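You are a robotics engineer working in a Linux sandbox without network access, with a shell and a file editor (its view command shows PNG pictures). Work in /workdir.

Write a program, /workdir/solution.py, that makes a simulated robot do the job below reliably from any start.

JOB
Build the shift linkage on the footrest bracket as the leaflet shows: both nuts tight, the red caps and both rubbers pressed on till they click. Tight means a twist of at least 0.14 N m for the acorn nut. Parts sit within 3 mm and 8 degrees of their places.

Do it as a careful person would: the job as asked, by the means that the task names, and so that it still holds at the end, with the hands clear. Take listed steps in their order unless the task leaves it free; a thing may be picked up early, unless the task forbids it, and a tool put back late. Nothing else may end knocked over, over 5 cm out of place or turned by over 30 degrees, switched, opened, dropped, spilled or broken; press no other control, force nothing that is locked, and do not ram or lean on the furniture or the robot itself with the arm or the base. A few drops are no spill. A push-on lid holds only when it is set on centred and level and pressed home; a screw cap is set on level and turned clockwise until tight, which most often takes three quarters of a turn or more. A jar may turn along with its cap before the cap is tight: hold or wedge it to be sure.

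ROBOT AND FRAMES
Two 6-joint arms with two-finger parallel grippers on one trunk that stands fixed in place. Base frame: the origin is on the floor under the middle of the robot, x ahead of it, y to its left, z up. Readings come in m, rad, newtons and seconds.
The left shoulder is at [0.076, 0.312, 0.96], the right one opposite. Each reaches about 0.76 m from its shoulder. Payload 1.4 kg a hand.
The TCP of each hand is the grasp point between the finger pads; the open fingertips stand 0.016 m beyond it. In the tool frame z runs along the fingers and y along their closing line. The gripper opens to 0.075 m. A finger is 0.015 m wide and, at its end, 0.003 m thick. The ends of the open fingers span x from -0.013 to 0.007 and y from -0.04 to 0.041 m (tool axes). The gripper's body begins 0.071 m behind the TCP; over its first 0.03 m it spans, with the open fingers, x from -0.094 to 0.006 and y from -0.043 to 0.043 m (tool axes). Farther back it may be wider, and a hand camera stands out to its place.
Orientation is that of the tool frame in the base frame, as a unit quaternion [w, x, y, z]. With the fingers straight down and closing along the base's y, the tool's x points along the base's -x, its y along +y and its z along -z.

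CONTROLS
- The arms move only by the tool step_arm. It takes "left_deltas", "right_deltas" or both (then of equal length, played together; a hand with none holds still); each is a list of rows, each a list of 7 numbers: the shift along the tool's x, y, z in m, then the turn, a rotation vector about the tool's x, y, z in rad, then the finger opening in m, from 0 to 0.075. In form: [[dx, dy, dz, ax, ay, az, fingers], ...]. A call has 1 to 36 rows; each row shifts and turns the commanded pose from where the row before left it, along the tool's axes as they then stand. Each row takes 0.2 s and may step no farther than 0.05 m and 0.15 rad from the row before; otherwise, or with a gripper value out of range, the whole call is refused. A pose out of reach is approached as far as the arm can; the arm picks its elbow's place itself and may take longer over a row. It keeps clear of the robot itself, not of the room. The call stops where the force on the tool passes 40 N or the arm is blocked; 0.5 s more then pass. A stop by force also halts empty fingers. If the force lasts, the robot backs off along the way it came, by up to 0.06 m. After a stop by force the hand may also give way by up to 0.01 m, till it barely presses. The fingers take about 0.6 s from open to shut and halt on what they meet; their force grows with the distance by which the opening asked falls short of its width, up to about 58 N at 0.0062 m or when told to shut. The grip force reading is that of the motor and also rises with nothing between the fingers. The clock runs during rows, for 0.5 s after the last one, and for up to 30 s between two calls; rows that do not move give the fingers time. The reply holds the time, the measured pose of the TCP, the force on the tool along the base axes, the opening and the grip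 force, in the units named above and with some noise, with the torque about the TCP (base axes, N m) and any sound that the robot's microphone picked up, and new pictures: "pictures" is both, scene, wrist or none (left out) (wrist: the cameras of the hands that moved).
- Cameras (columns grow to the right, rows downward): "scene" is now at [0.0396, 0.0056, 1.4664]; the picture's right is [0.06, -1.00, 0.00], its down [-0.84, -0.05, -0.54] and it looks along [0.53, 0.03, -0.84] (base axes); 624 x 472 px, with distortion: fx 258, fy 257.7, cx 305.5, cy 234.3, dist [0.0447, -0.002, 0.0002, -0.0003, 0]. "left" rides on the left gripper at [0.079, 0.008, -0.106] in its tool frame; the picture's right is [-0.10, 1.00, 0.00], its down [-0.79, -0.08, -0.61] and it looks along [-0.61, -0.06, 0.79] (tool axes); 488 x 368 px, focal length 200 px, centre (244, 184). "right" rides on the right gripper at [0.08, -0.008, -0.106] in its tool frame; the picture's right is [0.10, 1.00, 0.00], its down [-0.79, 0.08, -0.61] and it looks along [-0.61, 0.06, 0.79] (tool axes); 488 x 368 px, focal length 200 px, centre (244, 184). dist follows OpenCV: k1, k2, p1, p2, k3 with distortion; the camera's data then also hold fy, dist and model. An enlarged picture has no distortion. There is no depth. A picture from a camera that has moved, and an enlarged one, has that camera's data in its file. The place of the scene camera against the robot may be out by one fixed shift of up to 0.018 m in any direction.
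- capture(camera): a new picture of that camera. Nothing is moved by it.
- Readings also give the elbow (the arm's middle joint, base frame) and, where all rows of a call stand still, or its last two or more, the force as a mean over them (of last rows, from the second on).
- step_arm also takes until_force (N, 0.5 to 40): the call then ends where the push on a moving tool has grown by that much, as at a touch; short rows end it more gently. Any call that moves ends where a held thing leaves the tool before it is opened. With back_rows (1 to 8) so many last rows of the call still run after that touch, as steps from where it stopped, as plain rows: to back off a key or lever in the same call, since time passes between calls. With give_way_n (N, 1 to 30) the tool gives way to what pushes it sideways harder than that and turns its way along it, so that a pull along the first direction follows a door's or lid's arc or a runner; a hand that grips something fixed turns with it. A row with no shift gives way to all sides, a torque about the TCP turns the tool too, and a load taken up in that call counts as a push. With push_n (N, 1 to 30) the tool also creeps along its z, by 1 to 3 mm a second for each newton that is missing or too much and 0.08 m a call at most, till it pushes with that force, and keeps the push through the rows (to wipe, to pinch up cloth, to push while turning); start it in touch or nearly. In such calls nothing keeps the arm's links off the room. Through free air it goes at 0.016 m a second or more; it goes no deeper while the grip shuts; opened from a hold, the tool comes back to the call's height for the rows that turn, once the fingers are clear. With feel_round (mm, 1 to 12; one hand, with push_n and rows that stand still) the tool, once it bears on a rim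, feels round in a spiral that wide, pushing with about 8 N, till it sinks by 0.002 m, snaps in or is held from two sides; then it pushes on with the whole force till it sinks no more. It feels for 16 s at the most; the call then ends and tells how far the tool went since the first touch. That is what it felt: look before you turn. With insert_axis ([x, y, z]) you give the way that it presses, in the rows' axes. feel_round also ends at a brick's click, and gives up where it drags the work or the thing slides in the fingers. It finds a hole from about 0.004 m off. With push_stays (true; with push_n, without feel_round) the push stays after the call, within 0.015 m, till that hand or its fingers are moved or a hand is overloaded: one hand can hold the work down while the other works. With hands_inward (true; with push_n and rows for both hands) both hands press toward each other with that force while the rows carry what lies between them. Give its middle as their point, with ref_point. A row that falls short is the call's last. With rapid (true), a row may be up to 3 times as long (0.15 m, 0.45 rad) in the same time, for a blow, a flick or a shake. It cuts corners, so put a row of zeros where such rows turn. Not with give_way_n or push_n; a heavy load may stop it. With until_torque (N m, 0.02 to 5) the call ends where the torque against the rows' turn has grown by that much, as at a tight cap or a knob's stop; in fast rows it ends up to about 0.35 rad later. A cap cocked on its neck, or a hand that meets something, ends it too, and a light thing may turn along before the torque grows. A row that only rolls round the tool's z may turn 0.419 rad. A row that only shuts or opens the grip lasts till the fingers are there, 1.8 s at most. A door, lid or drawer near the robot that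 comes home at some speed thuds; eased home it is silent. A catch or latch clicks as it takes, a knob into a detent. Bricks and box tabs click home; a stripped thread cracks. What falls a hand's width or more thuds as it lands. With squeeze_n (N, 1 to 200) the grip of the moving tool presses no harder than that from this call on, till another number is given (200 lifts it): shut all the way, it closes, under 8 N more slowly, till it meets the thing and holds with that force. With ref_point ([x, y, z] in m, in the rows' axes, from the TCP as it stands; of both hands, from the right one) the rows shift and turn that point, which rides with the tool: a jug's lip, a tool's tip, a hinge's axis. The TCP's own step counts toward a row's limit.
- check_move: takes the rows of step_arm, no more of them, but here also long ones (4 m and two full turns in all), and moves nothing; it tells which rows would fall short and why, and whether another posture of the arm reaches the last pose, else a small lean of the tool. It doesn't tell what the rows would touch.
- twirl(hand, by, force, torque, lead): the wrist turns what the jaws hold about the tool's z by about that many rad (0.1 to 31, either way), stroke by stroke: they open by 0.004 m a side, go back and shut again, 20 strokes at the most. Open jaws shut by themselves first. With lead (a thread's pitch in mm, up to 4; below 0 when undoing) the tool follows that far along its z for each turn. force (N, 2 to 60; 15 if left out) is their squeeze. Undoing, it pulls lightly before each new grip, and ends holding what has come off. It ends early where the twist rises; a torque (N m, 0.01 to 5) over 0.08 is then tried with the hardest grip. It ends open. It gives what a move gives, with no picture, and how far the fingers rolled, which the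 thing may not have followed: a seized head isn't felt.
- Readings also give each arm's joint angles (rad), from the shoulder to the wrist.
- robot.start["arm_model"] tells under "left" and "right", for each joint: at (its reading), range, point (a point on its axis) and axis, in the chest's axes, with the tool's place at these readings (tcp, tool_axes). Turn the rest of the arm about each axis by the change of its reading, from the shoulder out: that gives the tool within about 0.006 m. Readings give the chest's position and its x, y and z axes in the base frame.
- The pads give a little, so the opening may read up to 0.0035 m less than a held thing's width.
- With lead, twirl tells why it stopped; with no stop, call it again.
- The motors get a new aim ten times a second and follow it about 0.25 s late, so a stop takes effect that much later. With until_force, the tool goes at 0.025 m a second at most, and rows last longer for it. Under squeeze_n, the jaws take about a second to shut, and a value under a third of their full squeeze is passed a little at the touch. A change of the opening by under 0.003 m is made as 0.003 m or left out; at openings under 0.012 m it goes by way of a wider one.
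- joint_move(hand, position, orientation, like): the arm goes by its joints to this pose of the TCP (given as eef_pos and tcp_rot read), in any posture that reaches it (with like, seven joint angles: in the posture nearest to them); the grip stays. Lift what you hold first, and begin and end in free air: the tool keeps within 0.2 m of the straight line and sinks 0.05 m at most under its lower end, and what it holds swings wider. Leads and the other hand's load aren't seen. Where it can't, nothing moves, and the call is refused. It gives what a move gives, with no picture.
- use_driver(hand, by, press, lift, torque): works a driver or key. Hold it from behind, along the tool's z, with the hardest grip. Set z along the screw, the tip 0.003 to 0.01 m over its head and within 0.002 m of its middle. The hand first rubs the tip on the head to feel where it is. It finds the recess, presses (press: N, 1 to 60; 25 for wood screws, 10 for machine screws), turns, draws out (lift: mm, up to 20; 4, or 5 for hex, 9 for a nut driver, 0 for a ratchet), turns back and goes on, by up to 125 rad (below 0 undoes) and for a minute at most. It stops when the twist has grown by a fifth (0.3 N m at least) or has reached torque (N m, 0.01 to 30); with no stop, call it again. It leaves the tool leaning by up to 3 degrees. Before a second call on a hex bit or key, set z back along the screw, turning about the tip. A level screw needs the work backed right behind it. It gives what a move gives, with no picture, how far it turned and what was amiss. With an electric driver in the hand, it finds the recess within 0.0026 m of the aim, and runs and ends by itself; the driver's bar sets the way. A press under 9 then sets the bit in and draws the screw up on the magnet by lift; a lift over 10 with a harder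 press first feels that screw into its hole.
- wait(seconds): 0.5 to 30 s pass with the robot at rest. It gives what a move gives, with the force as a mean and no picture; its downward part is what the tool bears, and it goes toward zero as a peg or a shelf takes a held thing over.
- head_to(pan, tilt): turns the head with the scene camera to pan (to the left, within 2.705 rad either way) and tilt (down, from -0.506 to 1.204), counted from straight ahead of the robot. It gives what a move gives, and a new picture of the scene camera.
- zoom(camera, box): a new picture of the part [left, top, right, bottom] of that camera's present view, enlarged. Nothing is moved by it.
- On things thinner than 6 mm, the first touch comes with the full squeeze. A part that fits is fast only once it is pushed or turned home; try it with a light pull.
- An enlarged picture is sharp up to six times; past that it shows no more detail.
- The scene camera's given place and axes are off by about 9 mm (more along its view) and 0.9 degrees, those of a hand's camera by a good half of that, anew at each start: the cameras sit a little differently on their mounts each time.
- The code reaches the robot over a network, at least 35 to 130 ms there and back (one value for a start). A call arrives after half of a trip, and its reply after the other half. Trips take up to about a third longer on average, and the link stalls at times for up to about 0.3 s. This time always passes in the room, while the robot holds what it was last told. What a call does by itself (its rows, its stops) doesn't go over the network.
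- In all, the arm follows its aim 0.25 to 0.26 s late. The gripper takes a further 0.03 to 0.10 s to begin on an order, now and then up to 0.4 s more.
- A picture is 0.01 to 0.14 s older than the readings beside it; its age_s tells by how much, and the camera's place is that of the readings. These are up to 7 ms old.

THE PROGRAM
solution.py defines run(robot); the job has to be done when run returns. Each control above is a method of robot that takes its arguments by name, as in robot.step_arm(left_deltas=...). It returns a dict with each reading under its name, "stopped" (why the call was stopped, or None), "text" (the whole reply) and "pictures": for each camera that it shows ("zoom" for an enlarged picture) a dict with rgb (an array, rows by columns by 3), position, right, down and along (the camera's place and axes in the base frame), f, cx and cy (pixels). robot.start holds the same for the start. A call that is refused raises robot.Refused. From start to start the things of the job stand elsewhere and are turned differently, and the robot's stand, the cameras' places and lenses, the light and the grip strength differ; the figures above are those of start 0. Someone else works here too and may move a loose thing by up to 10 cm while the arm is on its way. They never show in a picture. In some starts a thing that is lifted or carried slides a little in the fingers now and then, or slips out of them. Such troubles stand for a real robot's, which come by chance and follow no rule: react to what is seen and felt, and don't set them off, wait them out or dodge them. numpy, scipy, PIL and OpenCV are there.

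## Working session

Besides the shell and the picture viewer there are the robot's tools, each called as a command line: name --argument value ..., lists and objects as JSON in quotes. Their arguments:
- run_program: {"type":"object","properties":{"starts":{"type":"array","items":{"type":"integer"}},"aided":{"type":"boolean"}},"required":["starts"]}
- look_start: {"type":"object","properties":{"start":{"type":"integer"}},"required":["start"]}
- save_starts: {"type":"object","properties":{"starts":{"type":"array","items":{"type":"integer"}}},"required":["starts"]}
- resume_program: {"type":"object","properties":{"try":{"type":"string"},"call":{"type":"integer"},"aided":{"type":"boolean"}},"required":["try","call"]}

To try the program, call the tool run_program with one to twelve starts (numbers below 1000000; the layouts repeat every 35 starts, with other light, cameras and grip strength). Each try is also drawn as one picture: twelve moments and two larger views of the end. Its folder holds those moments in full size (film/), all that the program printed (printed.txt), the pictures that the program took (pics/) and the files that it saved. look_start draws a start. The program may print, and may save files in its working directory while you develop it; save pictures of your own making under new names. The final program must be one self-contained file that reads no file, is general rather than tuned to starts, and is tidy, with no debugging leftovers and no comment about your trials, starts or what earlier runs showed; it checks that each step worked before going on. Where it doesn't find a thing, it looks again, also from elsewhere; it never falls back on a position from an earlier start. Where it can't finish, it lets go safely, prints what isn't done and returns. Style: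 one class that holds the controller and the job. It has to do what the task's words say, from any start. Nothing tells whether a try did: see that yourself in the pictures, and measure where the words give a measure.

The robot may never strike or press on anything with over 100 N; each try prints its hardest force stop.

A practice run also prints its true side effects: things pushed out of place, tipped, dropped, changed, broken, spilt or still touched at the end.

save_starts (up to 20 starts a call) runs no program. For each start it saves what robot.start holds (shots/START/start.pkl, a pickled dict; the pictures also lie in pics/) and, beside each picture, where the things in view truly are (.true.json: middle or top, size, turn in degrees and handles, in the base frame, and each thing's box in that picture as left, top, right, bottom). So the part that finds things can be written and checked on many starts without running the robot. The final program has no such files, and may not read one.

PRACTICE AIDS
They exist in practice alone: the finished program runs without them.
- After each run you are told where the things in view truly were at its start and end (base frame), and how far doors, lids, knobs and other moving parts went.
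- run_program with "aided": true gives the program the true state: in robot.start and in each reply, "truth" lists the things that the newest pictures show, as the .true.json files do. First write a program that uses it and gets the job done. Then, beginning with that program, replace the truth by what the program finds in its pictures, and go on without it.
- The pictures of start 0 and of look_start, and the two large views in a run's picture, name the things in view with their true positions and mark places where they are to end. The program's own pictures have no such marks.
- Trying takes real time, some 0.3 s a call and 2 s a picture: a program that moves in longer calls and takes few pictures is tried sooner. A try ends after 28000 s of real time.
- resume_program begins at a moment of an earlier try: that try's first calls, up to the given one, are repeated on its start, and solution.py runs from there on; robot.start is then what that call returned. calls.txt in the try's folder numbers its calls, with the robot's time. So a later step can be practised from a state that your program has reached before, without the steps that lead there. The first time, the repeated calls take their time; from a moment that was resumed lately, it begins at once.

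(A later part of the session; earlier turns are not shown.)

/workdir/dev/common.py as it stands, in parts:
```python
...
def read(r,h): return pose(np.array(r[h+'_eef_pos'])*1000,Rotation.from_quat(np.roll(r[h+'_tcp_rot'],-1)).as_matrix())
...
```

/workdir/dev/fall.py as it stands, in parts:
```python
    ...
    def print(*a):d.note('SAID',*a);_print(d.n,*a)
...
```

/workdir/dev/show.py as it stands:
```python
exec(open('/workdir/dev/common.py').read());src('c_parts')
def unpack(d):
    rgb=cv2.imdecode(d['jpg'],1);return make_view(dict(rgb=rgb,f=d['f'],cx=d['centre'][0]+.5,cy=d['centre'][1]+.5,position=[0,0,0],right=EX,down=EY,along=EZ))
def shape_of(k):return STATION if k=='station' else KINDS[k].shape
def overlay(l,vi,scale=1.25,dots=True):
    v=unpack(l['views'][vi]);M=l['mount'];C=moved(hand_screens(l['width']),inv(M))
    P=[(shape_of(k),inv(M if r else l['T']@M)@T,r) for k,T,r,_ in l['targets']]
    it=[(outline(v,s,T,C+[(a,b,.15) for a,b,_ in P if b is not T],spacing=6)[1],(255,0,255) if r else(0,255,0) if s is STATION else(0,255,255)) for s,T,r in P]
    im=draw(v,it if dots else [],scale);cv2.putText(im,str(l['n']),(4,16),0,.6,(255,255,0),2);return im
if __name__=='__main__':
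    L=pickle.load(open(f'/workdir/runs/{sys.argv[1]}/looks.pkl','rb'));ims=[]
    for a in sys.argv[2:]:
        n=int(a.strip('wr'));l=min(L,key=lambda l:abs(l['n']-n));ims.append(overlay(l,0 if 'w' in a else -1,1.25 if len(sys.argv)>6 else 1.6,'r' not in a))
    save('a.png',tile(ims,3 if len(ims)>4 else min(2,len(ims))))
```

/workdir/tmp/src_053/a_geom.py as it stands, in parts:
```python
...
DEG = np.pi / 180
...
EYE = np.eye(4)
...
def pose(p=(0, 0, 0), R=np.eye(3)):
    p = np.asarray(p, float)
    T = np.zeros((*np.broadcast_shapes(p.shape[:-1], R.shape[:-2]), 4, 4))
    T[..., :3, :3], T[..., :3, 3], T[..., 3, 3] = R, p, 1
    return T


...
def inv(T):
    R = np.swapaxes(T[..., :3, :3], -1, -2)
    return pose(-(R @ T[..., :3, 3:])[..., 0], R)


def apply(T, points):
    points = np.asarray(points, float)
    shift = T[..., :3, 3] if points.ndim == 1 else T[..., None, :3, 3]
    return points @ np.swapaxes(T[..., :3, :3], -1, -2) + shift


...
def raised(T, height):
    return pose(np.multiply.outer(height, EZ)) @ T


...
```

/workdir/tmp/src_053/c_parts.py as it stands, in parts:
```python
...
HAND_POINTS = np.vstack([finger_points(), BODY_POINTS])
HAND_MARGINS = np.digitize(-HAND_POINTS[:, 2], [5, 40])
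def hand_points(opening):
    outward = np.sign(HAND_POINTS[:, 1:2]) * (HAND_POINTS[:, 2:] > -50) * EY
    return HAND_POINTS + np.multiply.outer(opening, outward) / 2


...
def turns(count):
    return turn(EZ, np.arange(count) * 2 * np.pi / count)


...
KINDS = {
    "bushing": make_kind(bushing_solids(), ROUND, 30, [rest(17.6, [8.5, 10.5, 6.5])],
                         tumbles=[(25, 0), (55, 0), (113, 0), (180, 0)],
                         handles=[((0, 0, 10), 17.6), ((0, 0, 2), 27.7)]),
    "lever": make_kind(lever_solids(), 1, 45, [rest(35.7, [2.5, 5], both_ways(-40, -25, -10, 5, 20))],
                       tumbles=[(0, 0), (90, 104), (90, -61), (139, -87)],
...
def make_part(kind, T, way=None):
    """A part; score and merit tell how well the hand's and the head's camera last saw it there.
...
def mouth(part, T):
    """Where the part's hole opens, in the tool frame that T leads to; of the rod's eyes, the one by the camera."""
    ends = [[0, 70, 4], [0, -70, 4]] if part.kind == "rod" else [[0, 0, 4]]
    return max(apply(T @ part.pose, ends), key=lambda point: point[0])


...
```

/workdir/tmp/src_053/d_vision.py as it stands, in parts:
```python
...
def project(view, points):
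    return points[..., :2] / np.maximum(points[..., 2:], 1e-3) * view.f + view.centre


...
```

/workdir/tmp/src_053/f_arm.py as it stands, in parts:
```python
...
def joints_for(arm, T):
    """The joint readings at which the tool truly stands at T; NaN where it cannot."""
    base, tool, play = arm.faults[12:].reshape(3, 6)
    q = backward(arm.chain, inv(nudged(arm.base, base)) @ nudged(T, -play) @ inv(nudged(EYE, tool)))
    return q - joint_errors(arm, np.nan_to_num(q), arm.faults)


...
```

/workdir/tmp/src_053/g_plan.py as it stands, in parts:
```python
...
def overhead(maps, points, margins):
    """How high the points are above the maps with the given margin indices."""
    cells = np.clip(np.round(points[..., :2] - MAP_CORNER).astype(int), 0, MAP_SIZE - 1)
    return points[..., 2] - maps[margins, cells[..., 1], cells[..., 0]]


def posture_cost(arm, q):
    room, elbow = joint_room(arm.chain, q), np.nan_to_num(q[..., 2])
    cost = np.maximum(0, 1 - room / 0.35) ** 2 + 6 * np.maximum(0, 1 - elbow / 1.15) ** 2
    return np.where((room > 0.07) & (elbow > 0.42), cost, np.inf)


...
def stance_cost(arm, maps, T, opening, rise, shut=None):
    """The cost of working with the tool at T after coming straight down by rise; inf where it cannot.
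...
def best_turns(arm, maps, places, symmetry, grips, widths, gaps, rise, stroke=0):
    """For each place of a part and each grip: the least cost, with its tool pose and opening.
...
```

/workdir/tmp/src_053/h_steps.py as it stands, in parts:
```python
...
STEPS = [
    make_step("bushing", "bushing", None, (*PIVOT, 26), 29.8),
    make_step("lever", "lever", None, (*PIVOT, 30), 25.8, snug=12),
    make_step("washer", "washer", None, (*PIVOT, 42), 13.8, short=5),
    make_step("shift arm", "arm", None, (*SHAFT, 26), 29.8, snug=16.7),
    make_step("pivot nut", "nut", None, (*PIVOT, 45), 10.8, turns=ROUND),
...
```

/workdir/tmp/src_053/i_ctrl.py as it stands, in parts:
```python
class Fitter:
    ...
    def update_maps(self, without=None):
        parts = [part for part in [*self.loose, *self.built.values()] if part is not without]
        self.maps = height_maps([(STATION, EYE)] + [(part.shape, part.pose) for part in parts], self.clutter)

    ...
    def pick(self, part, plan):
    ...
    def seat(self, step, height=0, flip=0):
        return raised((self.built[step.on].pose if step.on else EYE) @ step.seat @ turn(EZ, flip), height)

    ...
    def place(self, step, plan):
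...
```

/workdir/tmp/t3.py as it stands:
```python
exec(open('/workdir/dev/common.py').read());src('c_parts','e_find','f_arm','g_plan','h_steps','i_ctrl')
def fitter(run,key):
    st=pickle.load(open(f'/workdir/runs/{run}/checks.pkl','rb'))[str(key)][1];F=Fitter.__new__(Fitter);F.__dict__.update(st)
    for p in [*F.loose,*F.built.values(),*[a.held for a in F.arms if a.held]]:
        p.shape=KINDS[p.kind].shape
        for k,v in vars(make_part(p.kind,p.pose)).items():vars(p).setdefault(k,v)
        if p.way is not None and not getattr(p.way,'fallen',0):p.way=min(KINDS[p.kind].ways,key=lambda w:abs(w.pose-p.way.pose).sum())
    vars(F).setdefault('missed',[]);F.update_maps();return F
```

```bash
cd /workdir; grep -n "SURVEY\|TRUTH\|SAID\|BUILT" runs/053_start81/log.txt | cut -c1-230 | sed -n 8,40p; python3 dev/lk.py 053_start41 880 1040 s | cut -c1-200
```

```text
124: 178 SURVEY rod 1.07 was 1.25 cap 1.82 cap 1.79 peg 1.62 t0.41 arm 1.54 toe 1.50 t0.22 nut 1.58 nut 1.41 lev 1.48
125: 178 TRUTH bus[-5.0 40.0 34.0]t0
181: 250 BUILT lever 0.38 [-0.0 -0.5 2.5 -0.8 -3.9 5.4] True
186: 259 SURVEY rod 1.05 was 1.23 cap 1.82 cap 1.80 peg 1.62 t0.42 arm 1.55 toe 1.56 t0.27 nut 1.56 nut 1.43 lever -6.3
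187: 259 TRUTH bus[-5.0 40.0 35.0]t4 lev[14.0 29.0 53.0]t13y1
428: 582 SAID washer: the washer does not go on
444: 607 SURVEY rod 1.05 cap 1.82 cap 1.79 peg 1.62 t0.43 arm 1.54 toe 1.51 t0.24 nut 1.58 nut 1.37 was 1.21 lever -3.6
445: 607 TRUTH bus[-5.0 40.0 35.0]t3 lev[12.0 27.0 53.0]t13y-4
499: 677 BUILT washer 0.29 [0.0 0.0 0.0 -0.0 -0.0 0.0] True
504: 686 SURVEY rod 1.06 cap 1.81 cap 1.79 peg 1.63 t0.43 arm 1.53 toe 1.52 t0.24 nut 1.55 nut 1.40 lever -4.5
505: 686 TRUTH bus[-5.0 40.0 35.0]t3 lev[12.0 27.0 53.0]t13y-4 was[-5.0 40.0 46.0]t13
617: 833 BUILT shift arm 0.44 [0.0 0.0 0.0 -0.0 0.0 -1.4] True
622: 842 SURVEY rod 1.07 cap 1.82 cap 1.79 peg 1.62 t0.44 toe 1.54 t0.26 nut 1.54 nut 1.40 lever -4.5 shift arm -2.5
623: 842 TRUTH bus[-5.0 40.0 35.0]t3 lev[12.0 26.0 53.0]t13y-4 was[-5.0 40.0 46.0]t13 arm[-24.0 -99.0 42.0]t0y-3
787:1031 BUILT pivot nut 0.77 [0.0 0.0 0.0 -0.0 -0.0 -126.4] True
792:1040 SURVEY rod 1.06 cap 1.82 cap 1.79 peg 1.62 t0.46 toe 1.55 t0.27 nut 1.42 lever -10.6 shift arm -2.6
793:1040 TRUTH bus[-5.0 40.0 34.0]t0 lev[8.0 28.0 54.0]t0y-11 was[-5.0 40.0 43.0]t0 arm[-24.0 -99.0 42.0]t0y-3 nut[-5.0 40.0 54.0]t0
1030:1312 BUILT shaft nut 0.65 [0.0 0.0 0.0 0.0 0.0 59.9] True
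1036:1322 SURVEY rod 1.05 cap 1.83 cap 1.80 peg 1.62 t0.46 toe 1.53 t0.28 lever -11.0 shift arm -3.3
1037:1322 TRUTH bus[-5.0 40.0 34.0]t0 lev[8.0 28.0 54.0]t1y-11 was[-5.0 40.0 43.0]t0 arm[-24.0 -101.0 42.0]t0y2 nut[-5.0 40.0 54.0]t0 nut[-5.0 -100.0 54.0]t0
1062:1360 SURVEY rod 1.00 cap 1.82 cap 1.80 peg 1.61 t0.48 toe 1.54 t0.27 lever -2.3 shift arm -3.4
1063:1360 TRUTH lev[10.0 29.0 54.0]t1y-2 was[-5.0 40.0 43.0]t0 arm[-24.0 -101.0 42.0]t0y2 nut[-5.0 40.0 54.0]t0 nut[-5.0 -100.0 54.0]t0
1154:1483 SAID rod: an eye of the rod has missed its pin
1186:1527 SURVEY cap 1.82 cap 1.81 peg 1.62 t0.47 toe 1.56 t0.31 rod 1.00 lever -2.9 shift arm -3.3
1187:1527 TRUTH lev[9.0 30.0 54.0]t0y-3 was[-5.0 40.0 43.0]t0 arm[-24.0 -101.0 42.0]t0y2 nut[-5.0 40.0 54.0]t0 nut[-5.0 -100.0 54.0]t0
1557:2007 SAID rod: the rod does not go on
1576:2041 SURVEY cap 1.83 cap 1.82(4mm) peg 1.63 t0.47 toe 1.53 t0.29 rod 0.86(8mm) lever -2.1 shift arm -3.6
1577:2041 TRUTH lev[6.0 30.0 54.0]t1y-2 was[-7.0 40.0 43.0]t0 arm[-26.0 -100.0 42.0]t0y2 rod[116.0 -19.0 11.0]t149 nut[-7.0 40.0 54.0]t0 nut[-7.0 -100.0 54.0]t0
1873:2422 SAID rod: an eye of the rod has missed its pin
1892:2456 SURVEY cap 1.83(5mm) cap 1.80(3mm) peg 1.60 t0.46(5mm) toe 1.54 t0.28(4mm) rod 0.81(9mm) lever -16.0 shift arm -3.6
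1893:2456 TRUTH lev[2.0 28.0 54.0]t1y-17 was[-9.0 41.0 43.0]t0 arm[-28.0 -99.0 42.0]t0y0 rod[115.0 -23.0 11.0]t75 nut[-9.0 41.0 54.0]t0 nut[-9.0 -99.0 54.0]t0
1917:2494 SURVEY cap 1.83(5mm) cap 1.81(4mm) peg 1.61 t0.44(5mm) toe 1.52 t0.25(5mm) rod 0.89(9mm) lever -4.4 shift arm -4.3
1918:2494 TRUTH lev[5.0 30.0 54.0]t1y-4 was[-9.0 41.0 43.0]t0 arm[-28.0 -99.0 42.0]t0y0 rod[115.0 -23.0 11.0]t75 nut[-9.0 41.0 54.0]t0 nut[-9.0 -99.0 54.0]t0
881 dz  F  sc0.73 tcp[] aim -3.5 built 0.00 0.75 0.11 0.00 0.26 0.00 lv 2.8/2.3 rod 0.41 at [120.9 -10.4 16.0] -1.0
884 dz -15 F -2 1 -0 w21.0/0 sc0.53 tcp[106.3 -25.5 38.4] aim -3.1 built 0.00 0.80 0.00 0.00 0.00 0.00 lv 3.1/2.3 rod 0.37 at [119.9 -10.3 16.7] -0.2
887 dz -0 F -2 1 -1 w21.0/0 sc0.78 tcp[106.2 -25.8 38.6] aim -3.2 built 0.00 0.78 0.00 0.00 0.00 0.00 lv 3.2/2.3 rod 0.48 at [119.8 -9.6 16.6] -0.0
890 dz -7 F -2 1 1 w21.0/0 sc0.74 tcp[110.9 -25.1 31.0] aim -3.1 built 0.00 0.78 0.00 0.00 0.00 0.00 lv 3.1/2.3 rod 0.46 at [119.9 -9.7 16.4] -0.0
893 dz 0 {'squeeze_n': 45} F 0 -0 1 w5.7/45 sc0.77 tcp[111.4 -26.3 31.8] aim -2.5 built 0.00 0.78 0.00 0.00 0.00 0.00 lv 3.0/2.3 rod 0.49 at [121.2 -10.1 16.1] 0.5
896 dz 25 F -1 1 -1 w5.7/45 sc0.77 h0.51 [115.6 -7.2 26.0] t[1.4 -0.1] y-0.4 sl[-0.5 0 -0.2 0 -0.2 -0.1] T [115 -7 30] t2 y0
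896 PLACE rod
899 dz 38 F 1 0 -1 w5.7/45 sc0.72 h0.50 [-49.9 -27.3 80.6] t[0.1 -1.3] y2.4 sl[-0.7 -0.5 -0.6 0.1 -0.1 0.5] T [-49 -28 83] t1 y3
903 dz -13,-1 F 0 -0 -1 w5.7/45 sc0.72 h0.59 [-51.8 -33.2 67.4] t[0.1 4.8] y-0.4 sl[-0.7 -0.5 -0.5 0.1 -0.4 0.6] T [-51 -34 70] t5 y0
907 dz -0,-0 F 0 1 -1 w5.7/45 sc0.72 h0.62 [-50.7 -31.7 67.7] t[-0.1 4.7] y-0.1 sl[-0.8 -0.5 -0.5 0.1 -0.4 0.6] T [-49 -33 70] t5 y0
910 dz -3 F -0 0 0 w5.7/45 sc0.71 h0.61 [-50.1 -32.4 66.1] t[-0.1 4.9] y-0.1 sl[-0.8 -0.6 -0.5 0.2 -0.5 0.6] T [-49 -33 69] t5 y0
913 dz -3 F -3 3 1 w5.7/45 sc0.72 h0.59 [-49.8 -32.0 64.0] t[0 4.7] y-0.1 sl[-0.9 -0.5 -0.5 0.2 -0.6 0.6] T [-49 -33 67] t5 y1
916 dz -3 F -0 0 -0 w5.7/45 sc0.70 h0.55 [-49.8 -31.9 61.3] t[0.1 4.5] y-0.0 sl[-0.9 -0.5 -0.5 0.2 -0.5 0.6] T [-49 -33 64] t5 y1
919 dz -3 F -0 0 0 w5.7/45 sc0.71 h0.65 [-49.9 -31.8 58.1] t[0.1 4.4] y0.0 sl[-0.9 -0.6 -0.5 0.2 -0.4 0.6] T [-48 -33 61] t4 y1
922 dz -2 F -1 0 -1 w5.7/45 sc0.71 h0.55 [-49.8 -31.9 56.4] t[0.1 4.5] y-0.1 sl[-0.9 -0.5 -0.5 0.2 -0.7 0.6] T [-48 -33 59] t4 y1
922 TAP 4 True [0.3 0.5 -6.9]
925 dz -1 F -2 3 1 w5.7/45 sc0.71 h0.48 [-49.5 -31.8 54.8] t[-0.1 4.1] y0.2 sl[-0.9 -0.6 -0.5 0.1 -0.5 0.6] T [-48 -33 58] t4 y1
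928 dz -1 F -0 1 1 w5.7/44 sc0.72 h0.52 [-49.2 -32.1 55.9] t[-0.2 3.0] y0.6 sl[-0.9 -0.7 -0.6 0.1 -0.5 0.5] T [-48 -33 59] t3 y1
931 dz -2 F -2 2 0 w5.7/46 sc0.71 h0.50 [-49.0 -32.2 56.2] t[-0.5 2.6] y0.8 sl[-0.9 -0.8 -0.5 0.1 -0.6 0.5] T [-47 -33 59] t3 y1
934 dz -8 F -1 2 2 w5.7/45 sc0.71 h0.56 [-49.0 -32.2 56.2] t[-0.5 2.7] y0.8 sl[-0.9 -0.8 -0.5 0.1 -0.6 0.4] T [-47 -33 59] t3 y1
937 dz -8 F -1 -1 3 w5.7/46 sc0.71 h0.53 [-49.0 -31.8 56.1] t[-0.6 2.7] y0.7 sl[-0.9 -0.8 -0.5 0.1 -0.6 0.4] T [-47 -33 59] t3 y1
940 dz -8 F -2 -0 5 w5.7/45 sc0.73 h0.48 [-49.0 -31.8 56.0] t[-0.6 2.8] y0.7 sl[-0.9 -0.9 -0.6 0.1 -0.6 0.3] T [-47 -33 59] t3 y1
943 dz -8 F 0 -2 4 w5.7/45 sc0.74 h0.49 [-49.1 -32.4 55.5] t[-0.6 3.0] y0.6 sl[-0.8 -1.0 -0.5 0 -0.7 0.2] T [-47 -33 59] t4 y1
943 TAP 4 False [1.6 -0.5 1.4]
947 dz 39,2 F 1 -1 -2 w5.7/45 sc0.76 h0.48 [-52.3 -33.8 56.7] t[-0.4 5.2] y-2.2 sl[-0.9 -1.4 -1.2 0 -2.2 1.3] T [-51 -33 61] t5 y0
955 dz -0,-2,-2,-1,-1,-1 F 0 0 -0 w5.7/45 sc0.66 h0.47 [-49.1 -33.6 57.9] t[-0.3 4.9] y-0.4 sl[-1.0 -0.9 -0.5 0 -2.8 1.2] T [-48 -32 62] t5 y2
963 dz -1,0,0,-1,-0,0 F -0 -0 -1 w5.7/45 sc0.68 h0.55 [-49.4 -33.4 57.7] t[-0.2 5.7] y-1.4 sl[-1.1 -0.9 0.1 -0.1 -4.6 1.2] T [-49 -32 62] t5 y1
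968 dz 1,0,-0 F 2 -0 -0 w5.7/44 sc0.68 h0.55 [-49.5 -33.7 58.4] t[-0.1 7.4] y-2.8 sl[-1.3 -0.9 1.5 -0.1 -8.9 1.2] T [-49 -32 63] t6 y1
975 dz 1,0,0,0,-0 F 2 -2 1 w5.7/45 sc0.68 h0.50 [-48.9 -34.1 58.4] t[0.1 8.9] y-4.0 sl[-1.9 -0.9 3.6 -0.2 -15.1 1.1] T [-48 -32 63] t6 y1
978 dz 0 F 0 -0 -1 w5.7/45 sc0.67 h0.45 [-49.0 -33.4 59.8] t[0.2 9.5] y-3.6 sl[-2.1 -0.9 4.3 -0.2 -17.4 1.1] T [-49 -31 64] t6 y1
981 dz -5 F 2 -1 -1 w5.7/45 sc0.66 h0.45 [-48.6 -33.3 59.1] t[0.1 9.8] y-3.7 sl[-2.3 -0.7 4.9 -0.3 -19.2 1.1] T [-48 -30 63] t6 y2
984 dz -4 F 0 1 -0 w5.7/45 sc0.70 h0.38 [-51.7 -29.5 60.6] t[0.7 4.1] y0.6 sl[-1.6 -0.7 3.5 -0.2 -14.5 1.1] T [-50 -28 63] t5 y1
987 dz -2 F 2 -1 1 w5.7/45 sc0.71 h0.42 [-50.6 -30.3 57.0] t[0.3 7.9] y-2.7 sl[-2.3 -0.8 5.3 -0.3 -20.1 1.1] T [-50 -28 61] t4 y1
990 dz -4 F 2 -1 -0 w5.7/45 sc0.71 h0.43 [-50.0 -30.3 55.3] t[0.4 7.2] y-2.4 sl[-2.3 -0.6 5.5 -0.3 -20.8 1.1] T [-49 -28 59] t4 y2
993 dz -4 F 2 -1 2 w5.7/45 sc0.69 h0.44 [-49.9 -30.3 55.7] t[0.6 6.4] y-1.6 sl[-2.5 -0.6 5.8 -0.3 -21.6 1.0] T [-49 -28 59] t4 y2
996 dz -4 F 1 -1 2 w5.7/45 sc0.72 h0.44 [-50.6 -30.4 56.0] t[0.6 6.1] y-1.8 sl[-2.6 -0.6 6.1 -0.3 -22.6 1.0] T [-50 -27 59] t4 y1
999 dz -4 F 3 -1 3 w5.7/46 sc0.70 h0.44 [-50.7 -30.5 56.0] t[0.4 6.2] y-1.7 sl[-2.9 -0.5 6.6 -0.3 -24.2 1.0] T [-50 -27 59] t4 y1
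1002 dz -4 F 1 -0 4 w5.7/45 sc0.71 h0.36 [-51.1 -30.1 54.9] t[0.4 5.3] y-0.3 sl[-2.8 -0.5 6.4 -0.3 -23.7 1.0] T [-50 -27 57] t6 y1
1005 dz -4 F 4 -1 4 w5.7/45 sc0.70 h0.35 [-51.3 -29.9 55.2] t[0.6 4.5] y0.3 sl[-2.8 -0.4 6.4 -0.3 -23.5 1.0] T [-50 -27 56] t7 y1
1008 dz -5 F 1 -1 4 w5.7/46 sc0.70 h0.35 [-51.4 -29.9 55.4] t[0.5 3.9] y0.6 sl[-2.8 -0.4 6.5 -0.3 -23.9 1.0] T [-50 -27 56] t7 y1
1011 dz -5 F 2 -2 6 w5.7/45 sc0.69 h0.36 [-52.5 -28.7 56.8] t[0.7 -1.2] y4.6 sl[-1.7 -0.2 4.6 -0.2 -17.6 1.0] T [-50 -27 56] t7 y1
1014 dz -9 F 3 -4 7 w5.7/46 sc0.69 h0.37 [-53.5 -28.1 56.6] t[0.1 -4.2] y7.4 sl[-1.0 -0.1 3.0 -0.2 -12.5 1.0] T [-50 -27 54] t7 y1
1014 TAP 7 True [5.5 4.5 -6.3]
1017 dz -4 F -1 -0 10 w6.0/46 sc0.71 h0.37 [-54.0 -27.7 55.9] t[-0.7 -3.9] y5.5 sl[-0.9 -0.3 2.7 -0.2 -11.6 1.0] T [-50 -27 54] t7 y0
1020 dz -3 F -3 0 11 w6.0/48 sc0.69 h0.37 [-53.9 -26.8 55.6] t[-0.2 -8.2] y7.6 sl[-0.2 -0.6 0.4 -0.2 -5.1 1.0] T [-51 -27 54] t7 y0
1023 dz -12 F -2 0 13 w6.0/47 sc0.69 h0.33 [-53.6 -26.5 54.9] t[0.2 -4.2] y4.6 sl[-0.2 -0.6 0.3 -0.2 -4.9 1.0] T [-51 -27 54] t7 y0
1026 dz -12 F -4 1 16 w6.0/47 sc0.72 h0.34 [-53.9 -25.9 54.8] t[0.7 -6.0] y6.1 sl[0.2 -0.6 -1.5 -0.1 0.4 1.0] T [-51 -27 54] t7 y0
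1029 dz -12 F -6 5 20 w6.0/46 sc0.72 h0.36 [-52.5 -26.3 53.2] t[0.7 -2.3] y3.3 sl[0.1 -0.6 -1.2 -0.1 -0.4 1.0] T [-51 -27 54] t7 y0
1032 dz -12 F -8 4 22 w6.0/46 sc0.72 h0.35 [-52.1 -26.6 52.6] t[0.1 -1.9] y3.1 sl[0.1 -0.6 -1.5 -0.1 0.2 1.0] T [-50 -27 54] t7 y0
1035 dz -12 F -8 5 24 w6.0/47 sc0.72 h0.34 [-51.6 -27.1 51.8] t[0.5 -1.7] y2.7 sl[0.2 -0.7 -2.0 -0.1 1.5 0.9] T [-50 -28 54] t7 y0
1037 dz  F -8 5 24 w6.0/47 sc0.67 h0.37 [-51.6 -27.1 51.7] t[0.5 -1.8] y2.9 sl[0.2 -0.8 -2.0 -0.1 1.7 0.9] T [-50 -28 54] t7 y0
1037 SAID rod: an eye of the rod has missed its pin
```

```bash
cd /workdir; cat tmp/q13.py; ls runs | tail -45 | tr '\n' ' '; grep -h "PICK rod" runs/05[0-3]_start*/log.txt | cut -c1-170 | head -5; cat src/f_arm.py
```

```text
__name__='x';exec(open('/workdir/dev/ff.py').read())
import re,glob
for f in sorted(glob.glob('/workdir/runs/05[023]_*/log.txt')+glob.glob('/workdir/runs/04[5-9]_*/log.txt')):
    run=f.split('/')[-2];on=None;rows=[]
    for l in open(f):
        if m:=re.search(r'PICK rod (\w+) cost (\S+) direct',l):cost=m[1][0]+m[2]
        if 'PLACE rod' in l:on=[];taps=''
        elif on is not None and (m:=re.search(r'^ *(\d+) .*held (\S+) slid \[(.*?)\] at \[(.*?)\] tilt \[(.*?)\] yaw (\S+) TRUE \[(.*?)\] t(\S+) y(\S+)',l)):on.append(m)
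        elif on is not None and (m:=re.search(r'TAP (\d+) (\w+)',l)):taps+=m[2][0]
        elif on is not None and re.search('BUILT|SAID',l):
            if len(on)>1:rows.append((cost,on[1],taps,'ok' if 'BUILT' in l else l.split('rod: ')[-1].strip()[:20]))
            on=None
    if not rows or not glob.glob(f'/workdir/runs/{run}/looks.pkl'):continue
    L={l['n']:l for l in pickle.load(open(f'/workdir/runs/{run}/looks.pkl','rb'))}
    for cost,m,taps,res in rows:
        l=L[int(m[1])];P=[t for t in l['targets'] if t[2]][0][1];v=unpack(l['views'][0]);ends=apply(P,[[0,70,4],[0,-70,4]]);near=ends[ends[:,0].argmax()]
        px=project(v,apply(inv(l['mount']),near));at=np.array(m[4].split(),float);T=np.array(m[7].split(),float);t=np.array(m[5].split(),float)
        print(run,cost,'eye',near.round(),'row',px[1].round(),'camside',np.sign(l['T'][1,0]),'err',(T-at-[0,0,4]).round(1),'tilt',t[1],m[8],taps,res)
047_start4 047_start6 047_start8 047_start9 048_start15 048_start9 049_start16 050_start12 050_start13 050_start17 050_start18 050_start19 050_start4 050_start6 050_start8 051_start1 051_start10 051_start11 051_start14 051_start2 051_start3 051_start5 051_start7 052_start35 052_start36 052_start37 052_start38 052_start40 052_start42 052_start44 052_start45 052_start46 052_start49 053_start39 053_start41 053_start47 053_start48 053_start49 053_start50 053_start51 053_start52 053_start54 053_start81 old0 old1  874 PICK rod left cost 0.29 direct from [120.2 -10.3 16.2] z [4.9 1.7 -8.5] x [-0.9 9.8 1.5] place z [4.8 2.0 -8.5] x [-1.4 9.8 1.5] open 21.2
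 939 PICK rod left cost 0.49 direct from [120.2 -10.0 16.3] z [3.4 0.0 -9.4] x [0.0 10.0 0.0] place z [3.4 -0.0 -9.4] x [0.1 10.0 0.0] open 21.2
 941 PICK rod left cost 2.24 direct from [119.8 -10.1 16.4] z [6.3 -1.7 -7.5] x [1.1 9.8 -1.3] place z [6.4 -1.4 -7.5] x [0.6 9.9 -1.3] open 21.2
 847 PICK rod left cost 0.79 direct from [120.0 -10.4 15.9] z [4.9 1.7 -8.5] x [-0.9 9.8 1.5] place z [4.9 1.8 -8.5] x [-1.0 9.8 1.5] open 21.2
 952 PICK rod left cost 2.48 direct from [119.9 -10.3 16.3] z [4.7 -3.4 -8.1] x [1.7 9.4 -3.0] place z [4.7 -3.4 -8.1] x [1.6 9.4 -3.0] open 21.2
# ---------------------------------------------------------------- where an arm truly is

# An arm's faults: six joint offsets, six joint sags, and a step each for base, tool and play.
PLAY = np.r_[1.5, 1.5, 1.2, np.full(3, 0.3 * DEG)]
USUAL_FAULTS = np.r_[np.zeros(7), -0.3, -0.6, -0.75, np.zeros(20)] * DEG
FAULT_SPREAD = np.r_[np.array([0.6, 1.2, 1, 2.3, 1.4, 2.3, 0.01, 1, 1, 1, 1, 0.01]) * DEG,
                     12, 12, 12, 0.3 * DEG, 0.3 * DEG, 1.2 * DEG, 1, 1, 1, np.full(3, 0.2 * DEG), PLAY]
STIFFNESS = np.repeat((80e3, 10e3), 3)  # N mm for each rad by which a joint's aim leads its reading


def make_arm(hand, chain):
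    side = 1 if hand == "left" else -1
    return Record(hand=hand, side=side, chain=chain, q=chain.at, base=EYE, mount=None, opening=75, held=None,
                  faults=USUAL_FAULTS.copy(), doubt=np.diag(FAULT_SPREAD ** 2), strain=np.zeros(6), score=0.0,
                  parked=backward(chain, pose([230, side * 500, 1000]) @ downward(side * 0.5)))


def joint_errors(arm, q, faults):
    T, J = forward(arm.chain, q)
    weight = apply(T, [-35, 0, -120]) - T[..., :3, 3]
    load = J[..., 2, :] + J[..., 3, :] * weight[..., 1:2] - J[..., 4, :] * weight[..., :1]
    return faults[..., :6] + faults[..., 6:12] * load / 300


def true_pose(arm, q=None, faults=None):
    q, faults = arm.q if q is None else q, arm.faults if faults is None else faults
    T = forward(arm.chain, q + joint_errors(arm, q, faults))[0]
    return nudged(nudged(arm.base, faults[..., 12:18]) @ T @ nudged(EYE, faults[..., 18:24]), faults[..., 24:])


def joints_for(arm, T):
    """The joint readings at which the tool truly stands at T; NaN where it cannot."""
    base, tool, play = arm.faults[12:].reshape(3, 6)
    q = backward(arm.chain, inv(nudged(arm.base, base)) @ nudged(T, -play) @ inv(nudged(EYE, tool)))
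    return q - joint_errors(arm, np.nan_to_num(q), arm.faults)


def load_slopes(arm, point):
    """The joint torques that make the tool push along, and twist about, the work frame's axes at a point."""
    steps = gap(true_pose(arm) @ pose(point), true_pose(arm, arm.q + np.eye(6) * 1e-3) @ pose(point))
    return steps * 1e3


def strain_for(arm, force, point):
    return load_slopes(arm, point)[:, 2] * -force / STIFFNESS


def aim_depth(arm):
    """How far the joints' aims lie below the tool."""
    return true_pose(arm)[2, 3] - true_pose(arm, arm.q + arm.strain)[2, 3]


def fault_slopes(arm):
    return gap(true_pose(arm), true_pose(arm, faults=arm.faults + np.diag(FAULT_SPREAD) / 100)).T / FAULT_SPREAD * 100


def pose_doubt(arm):
    slopes = fault_slopes(arm)
    return slopes @ arm.doubt @ slopes.T


def note_motion(arm, q):
    """Takes new joint readings; what was known about the play fades as the joints move."""
    travel = abs(q - arm.q).sum()
    if travel > 1e-3:
        keep = np.r_[np.ones(24), np.full(6, 0.96 * np.exp(-travel / 0.8))]
        arm.faults = arm.faults * keep
        arm.doubt = arm.doubt * np.outer(keep, keep) + np.diag((1 - keep ** 2) * FAULT_SPREAD ** 2)
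    arm.q = q


def note_jolt(arm):
    """A change of load may have thrown the joints to the other side of their play."""
    arm.doubt[24:, 24:] += np.diag(PLAY ** 2)


def note_sighting(arm, T, information):
    """A Kalman update of the faults by a tool pose that match has found."""
    before = pose_doubt(arm)
    after = np.linalg.inv(np.linalg.inv(before) + information)
    gain = arm.doubt @ fault_slopes(arm).T @ np.linalg.inv(before)
    arm.faults = arm.faults + gain @ gap(true_pose(arm), T)
    arm.faults[24:] += gap(true_pose(arm), T)
    arm.doubt = arm.doubt - gain @ (before - after) @ gain.T
```

```bash
cd /workdir; cat > tmp/q20.py <<'E'
__name__='x';exec(open('/workdir/dev/ff.py').read());exec(open('/workdir/tmp/t3.py').read().split('\n',1)[1])
import glob
K=KINDS['rod'];seen=set()
for f in sorted(glob.glob('/workdir/runs/05[0-3]_*/checks.pkl')):
    run=f.split('/')[-2]
    try:F=fitter(run,'rod')
    except Exception as e:continue
    o=tuple((inv(F.arms[0].base)[:2,3]/10).round()*10)
    rod=[p for p in F.loose if p.kind=='rod'][0];F.update_maps(without=rod);step=STEPS[6];seat=F.seat(step);out=[]
    for arm in F.arms:
        w=K.ways[0];pick=best_turns(arm,F.maps,rod.pose[None],2,w.grips,w.widths,(15,8),45);place=best_turns(arm,F.maps,seat[None],1,w.grips,w.widths,(8,),step.rise)
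        # both flips
        c=(pick.cost+w.costs+place.cost)[0];eye=np.array([mouth(make_part('rod',inv(g)),EYE) for g in w.grips])
        px=np.array([project(Record(f=200,centre=np.array([244,184])),apply(inv(arm.mount),e))[1] for e in eye])
        s=arm.hand[0]+':'
        for lo,hi in((-999,0),(0,35),(35,80),(80,999)):
            m=(px>=lo)&(px<hi);s+=f' {c[m].min():5.2f}' if m.any() else '     -'
        out.append(s)
    print(run,o,*out)
E
OMP_NUM_THREADS=1 python3 tmp/q20.py
```

```text
050_start12 (np.float64(470.0), np.float64(120.0)) l:  1.35  0.79  0.39  1.69 r:   inf   inf   inf   inf
050_start13 (np.float64(420.0), np.float64(80.0)) l:  1.35  0.81  0.52  0.93 r:   inf   inf   inf   inf
050_start17 (np.float64(520.0), np.float64(30.0)) l:  2.74  2.33   inf   inf r:  4.05   inf   inf   inf
050_start18 (np.float64(460.0), np.float64(100.0)) l:  1.49  0.92  0.77  2.49 r:   inf   inf   inf   inf
050_start19 (np.float64(460.0), np.float64(-20.0)) l:  2.54   inf   inf   inf r:   inf   inf   inf   inf
050_start6 (np.float64(510.0), np.float64(20.0)) l:  2.81  2.56   inf   inf r:   inf   inf   inf   inf
050_start8 (np.float64(510.0), np.float64(80.0)) l:  1.78  1.55  1.87   inf r:   inf   inf   inf   inf
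052_start35 (np.float64(520.0), np.float64(80.0)) l:  2.10   inf  4.11   inf r:   inf   inf   inf   inf
052_start36 (np.float64(410.0), np.float64(70.0)) l:  1.35  0.76  0.60  0.85 r:   inf   inf   inf   inf
052_start37 (np.float64(470.0), np.float64(130.0)) l:  0.87   inf  0.43  1.77 r:   inf   inf   inf   inf
052_start38 (np.float64(470.0), np.float64(80.0)) l:  1.50  1.00  0.82  1.88 r:   inf   inf   inf   inf
052_start40 (np.float64(430.0), np.float64(120.0)) l:  1.26  0.66  0.25  0.76 r:   inf   inf   inf   inf
052_start42 (np.float64(410.0), np.float64(90.0)) l:  1.27  0.72  0.18  0.88 r:   inf   inf   inf   inf
052_start44 (np.float64(530.0), np.float64(30.0)) l:  2.72  2.55  2.27   inf r:   inf   inf   inf   inf
052_start45 (np.float64(460.0), np.float64(80.0)) l:  1.49  0.87  0.56  2.35 r:   inf   inf   inf   inf
052_start46 (np.float64(460.0), np.float64(180.0)) l:  0.83  0.66  0.68  0.77 r:   inf   inf   inf   inf
053_start39 (np.float64(510.0), np.float64(90.0)) l:  1.66   inf  2.14   inf r:   inf   inf   inf   inf
053_start41 (np.float64(510.0), np.float64(30.0)) l:  2.82  2.54   inf   inf r:   inf   inf   inf   inf
053_start47 (np.float64(480.0), np.float64(130.0)) l:  1.35  0.80  0.39  1.84 r:   inf   inf   inf   inf
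053_start48 (np.float64(420.0), np.float64(80.0)) l:  1.35  0.81  0.54  0.91 r:   inf   inf   inf   inf
053_start49 (np.float64(460.0), np.float64(80.0)) l:  1.49  0.87  0.46  2.14 r:   inf   inf   inf   inf
053_start50 (np.float64(480.0), np.float64(-10.0)) l:  2.26   inf   inf  3.09 r:  2.53   inf   inf   inf
053_start51 (np.float64(460.0), np.float64(180.0)) l:  1.36  0.81  0.39  1.77 r:   inf   inf   inf   inf
053_start52 (np.float64(510.0), np.float64(20.0)) l:  2.74  2.33   inf   inf r:   inf   inf   inf   inf
053_start54 (np.float64(460.0), np.float64(-20.0)) l:  2.73  2.53   inf   inf r:   inf   inf   inf   inf
053_start81 (np.float64(450.0), np.float64(180.0)) l:  1.32  0.76  1.26  0.83 r:   inf   inf   inf   inf
```

```bash
cd /workdir; grep -n "SURVEY\|SAID\|CHECKP" runs/053_start51/log.txt | tail -8 | cut -c1-200; cat > tmp/q21.py <<'E'
__name__='x';exec(open('/workdir/dev/ff.py').read());exec(open('/workdir/tmp/t3.py').read().split('\n',1)[1])
F=fitter('053_start51',"shift arm's cap")
print([(p.kind,p.pose[:3,3].round()) for p in F.loose], inv(F.arms[0].base)[:3,3])
cap=[p for p in F.loose if p.kind=='cap'][0];F.update_maps(without=cap);K=KINDS['cap'];w=K.ways[0]
T=cap.pose@turns(24)@w.grips[:,None]
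for arm in F.arms:
    q=joints_for(arm,T);pc=posture_cost(arm,q);pc2=posture_cost(arm,joints_for(arm,raised(T,45)))
    print(arm.hand,'reach',np.isfinite(pc).sum(),np.isfinite(pc+pc2).sum())
    for extra in (15,8):
        c=stance_cost(arm,F.maps,T,14.9+extra,45,14.9);print(extra,np.isfinite(c).sum(),c.min())
    for i,j in zip(*np.nonzero(np.isfinite(pc+pc2))):
        P=apply(T[i,j],hand_points(23));o=overhead(F.maps,P,HAND_MARGINS)-3.5*HAND_MARGINS;k=o.argmin()
        if i%3==0 or 1:print(' lean',round(np.arccos(-T[i,j,2,2])/DEG),'tip',apply(T[i,j],[0,0,16])[2].round(1),'z',T[i,j,:3,2].round(2),'x',T[i,j,:3,0].round(2),'q3',q[i,j,2].round(2),'worst',o[k].round(1),HAND_POINTS[k].round(),P[k].round())
im=np.clip((F.maps[0].astype(float)+4)*4,0,255).astype(np.uint8);cv2.imwrite('/workdir/tmp/a.png',im.T[::-1,::-1])
E
OMP_NUM_THREADS=1 python3 tmp/q21.py | cut -c1-170 | head -50
```

```text
911:1188 SURVEY toe 1.61 t0.48 peg 1.46 t0.06(4mm) cap 1.45 lever 3.8 shift arm 3.3
913:1188 SAID shift arm's cap: no grip brings the cap to its place
914:1188 CHECKPOINT survey1188
915:1196 SURVEY toe 1.60 t0.46 peg 1.46 t0.02(4mm) cap 1.48 lever 3.8 shift arm 3.3
917:1196 SAID shift arm's cap: no grip brings the cap to its place
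918:1196 SAID the shift arm's cap is given up
919:1196 SAID Not done: shift arm's cap, peg rubber, toe rubber
920:1196 CHECKPOINT end
[('cap', array([ 184., -256.,   -4.])), ('toe rubber', array([  46., -232.,   10.])), ('peg rubber', array([  80., -287.,   17.]))] [463.18 176.15 724.94]
left reach 0 0
15 0 inf
8 0 inf
right reach 30 30
15 0 inf
8 0 inf
 lean 38 tip 3.7 z [ 0.62 -0.   -0.79] x [-0.79 -0.   -0.62] q3 0.68 worst -5.9 [ 82. -21. -88.] [  59. -277.   35.]
 lean 38 tip 3.7 z [ 0.59  0.16 -0.79] x [-0.76 -0.2  -0.62] q3 0.79 worst -5.9 [ 82.  21. -88.] [  58. -268.   35.]
 lean 38 tip 3.7 z [ 0.53  0.31 -0.79] x [-0.68 -0.39 -0.62] q3 0.78 worst -8.0 [ 6.  0. 16.] [ 177. -246.    0.]
 lean 38 tip 3.7 z [ 0.44  0.44 -0.79] x [-0.56 -0.56 -0.62] q3 0.62 worst -8.0 [ 6.  0. 16.] [ 175. -248.    0.]
 lean 45 tip 4.6 z [ 0.71 -0.   -0.71] x [-0.71 -0.   -0.71] q3 1.01 worst -20.9 [ 82.   0. -88.] [  56. -256.   20.]
 lean 45 tip 4.6 z [ 0.68  0.18 -0.71] x [-0.68 -0.18 -0.71] q3 1.09 worst -20.9 [ 82.  21. -88.] [  55. -269.   20.]
 lean 45 tip 4.6 z [ 0.61  0.35 -0.71] x [-0.61 -0.35 -0.71] q3 1.08 worst -20.9 [ 82.  21. -88.] [  63. -301.   20.]
 lean 45 tip 4.6 z [ 0.5   0.5  -0.71] x [-0.5  -0.5  -0.71] q3 0.96 worst -7.7 [ 6.  0. 16.] [ 175. -248.    0.]
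 lean 45 tip 4.6 z [ 0.35  0.61 -0.71] x [-0.35 -0.61 -0.71] q3 0.69 worst -7.7 [ 6.  0. 16.] [ 173. -250.    0.]
 lean 45 tip 4.6 z [ 0.68 -0.18 -0.71] x [-0.68  0.18 -0.71] q3 0.79 worst -7.9 [ 82.   0. -88.] [  61. -223.   20.]
 lean 38 tip 5.7 z [ 0.62 -0.   -0.79] x [-0.79 -0.   -0.62] q3 0.68 worst -3.9 [ 82. -21. -88.] [  59. -277.   37.]
 lean 38 tip 5.7 z [ 0.59  0.16 -0.79] x [-0.76 -0.2  -0.62] q3 0.79 worst -3.9 [ 82.  21. -88.] [  58. -268.   37.]
 lean 38 tip 5.7 z [ 0.53  0.31 -0.79] x [-0.68 -0.39 -0.62] q3 0.78 worst -6.0 [ 6.  0. 16.] [ 177. -246.    2.]
 lean 38 tip 5.7 z [ 0.44  0.44 -0.79] x [-0.56 -0.56 -0.62] q3 0.62 worst -6.0 [ 6.  0. 16.] [ 175. -248.    2.]
 lean 45 tip 6.6 z [ 0.71 -0.   -0.71] x [-0.71 -0.   -0.71] q3 1.01 worst -18.9 [ 82.   0. -88.] [  56. -256.   22.]
 lean 45 tip 6.6 z [ 0.68  0.18 -0.71] x [-0.68 -0.18 -0.71] q3 1.09 worst -18.9 [ 82.  21. -88.] [  55. -269.   22.]
 lean 45 tip 6.6 z [ 0.61  0.35 -0.71] x [-0.61 -0.35 -0.71] q3 1.08 worst -18.9 [ 82.  21. -88.] [  63. -301.   22.]
 lean 45 tip 6.6 z [ 0.5   0.5  -0.71] x [-0.5  -0.5  -0.71] q3 0.97 worst -5.7 [ 6.  0. 16.] [ 175. -248.    2.]
 lean 45 tip 6.6 z [ 0.35  0.61 -0.71] x [-0.35 -0.61 -0.71] q3 0.69 worst -5.7 [ 6.  0. 16.] [ 173. -250.    2.]
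 lean 45 tip 6.6 z [ 0.68 -0.18 -0.71] x [-0.68  0.18 -0.71] q3 0.79 worst -5.9 [ 82.   0. -88.] [  61. -223.   22.]
 lean 38 tip 7.2 z [ 0.62 -0.   -0.79] x [-0.79 -0.   -0.62] q3 0.68 worst -2.4 [ 82. -21. -88.] [  59. -277.   39.]
 lean 38 tip 7.2 z [ 0.59  0.16 -0.79] x [-0.76 -0.2  -0.62] q3 0.79 worst -2.4 [ 82.  21. -88.] [  58. -268.   39.]
 lean 38 tip 7.2 z [ 0.53  0.31 -0.79] x [-0.68 -0.39 -0.62] q3 0.78 worst -4.5 [ 6.  0. 16.] [ 177. -246.    4.]
 lean 38 tip 7.2 z [ 0.44  0.44 -0.79] x [-0.56 -0.56 -0.62] q3 0.62 worst -4.5 [ 6.  0. 16.] [ 175. -248.    4.]
 lean 45 tip 8.1 z [ 0.71 -0.   -0.71] x [-0.71 -0.   -0.71] q3 1.01 worst -17.4 [ 82.   0. -88.] [  56. -256.   24.]
 lean 45 tip 8.1 z [ 0.68  0.18 -0.71] x [-0.68 -0.18 -0.71] q3 1.09 worst -17.4 [ 82.  21. -88.] [  55. -269.   24.]
 lean 45 tip 8.1 z [ 0.61  0.35 -0.71] x [-0.61 -0.35 -0.71] q3 1.08 worst -17.4 [ 82.  21. -88.] [  63. -301.   24.]
 lean 45 tip 8.1 z [ 0.5   0.5  -0.71] x [-0.5  -0.5  -0.71] q3 0.97 worst -4.2 [ 6.  0. 16.] [ 175. -248.    4.]
 lean 45 tip 8.1 z [ 0.35  0.61 -0.71] x [-0.35 -0.61 -0.71] q3 0.69 worst -4.2 [ 6.  0. 16.] [ 173. -250.    4.]
 lean 45 tip 8.1 z [ 0.68 -0.18 -0.71] x [-0.68  0.18 -0.71] q3 0.79 worst -4.4 [ 82.   0. -88.] [  61. -223.   24.]
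```

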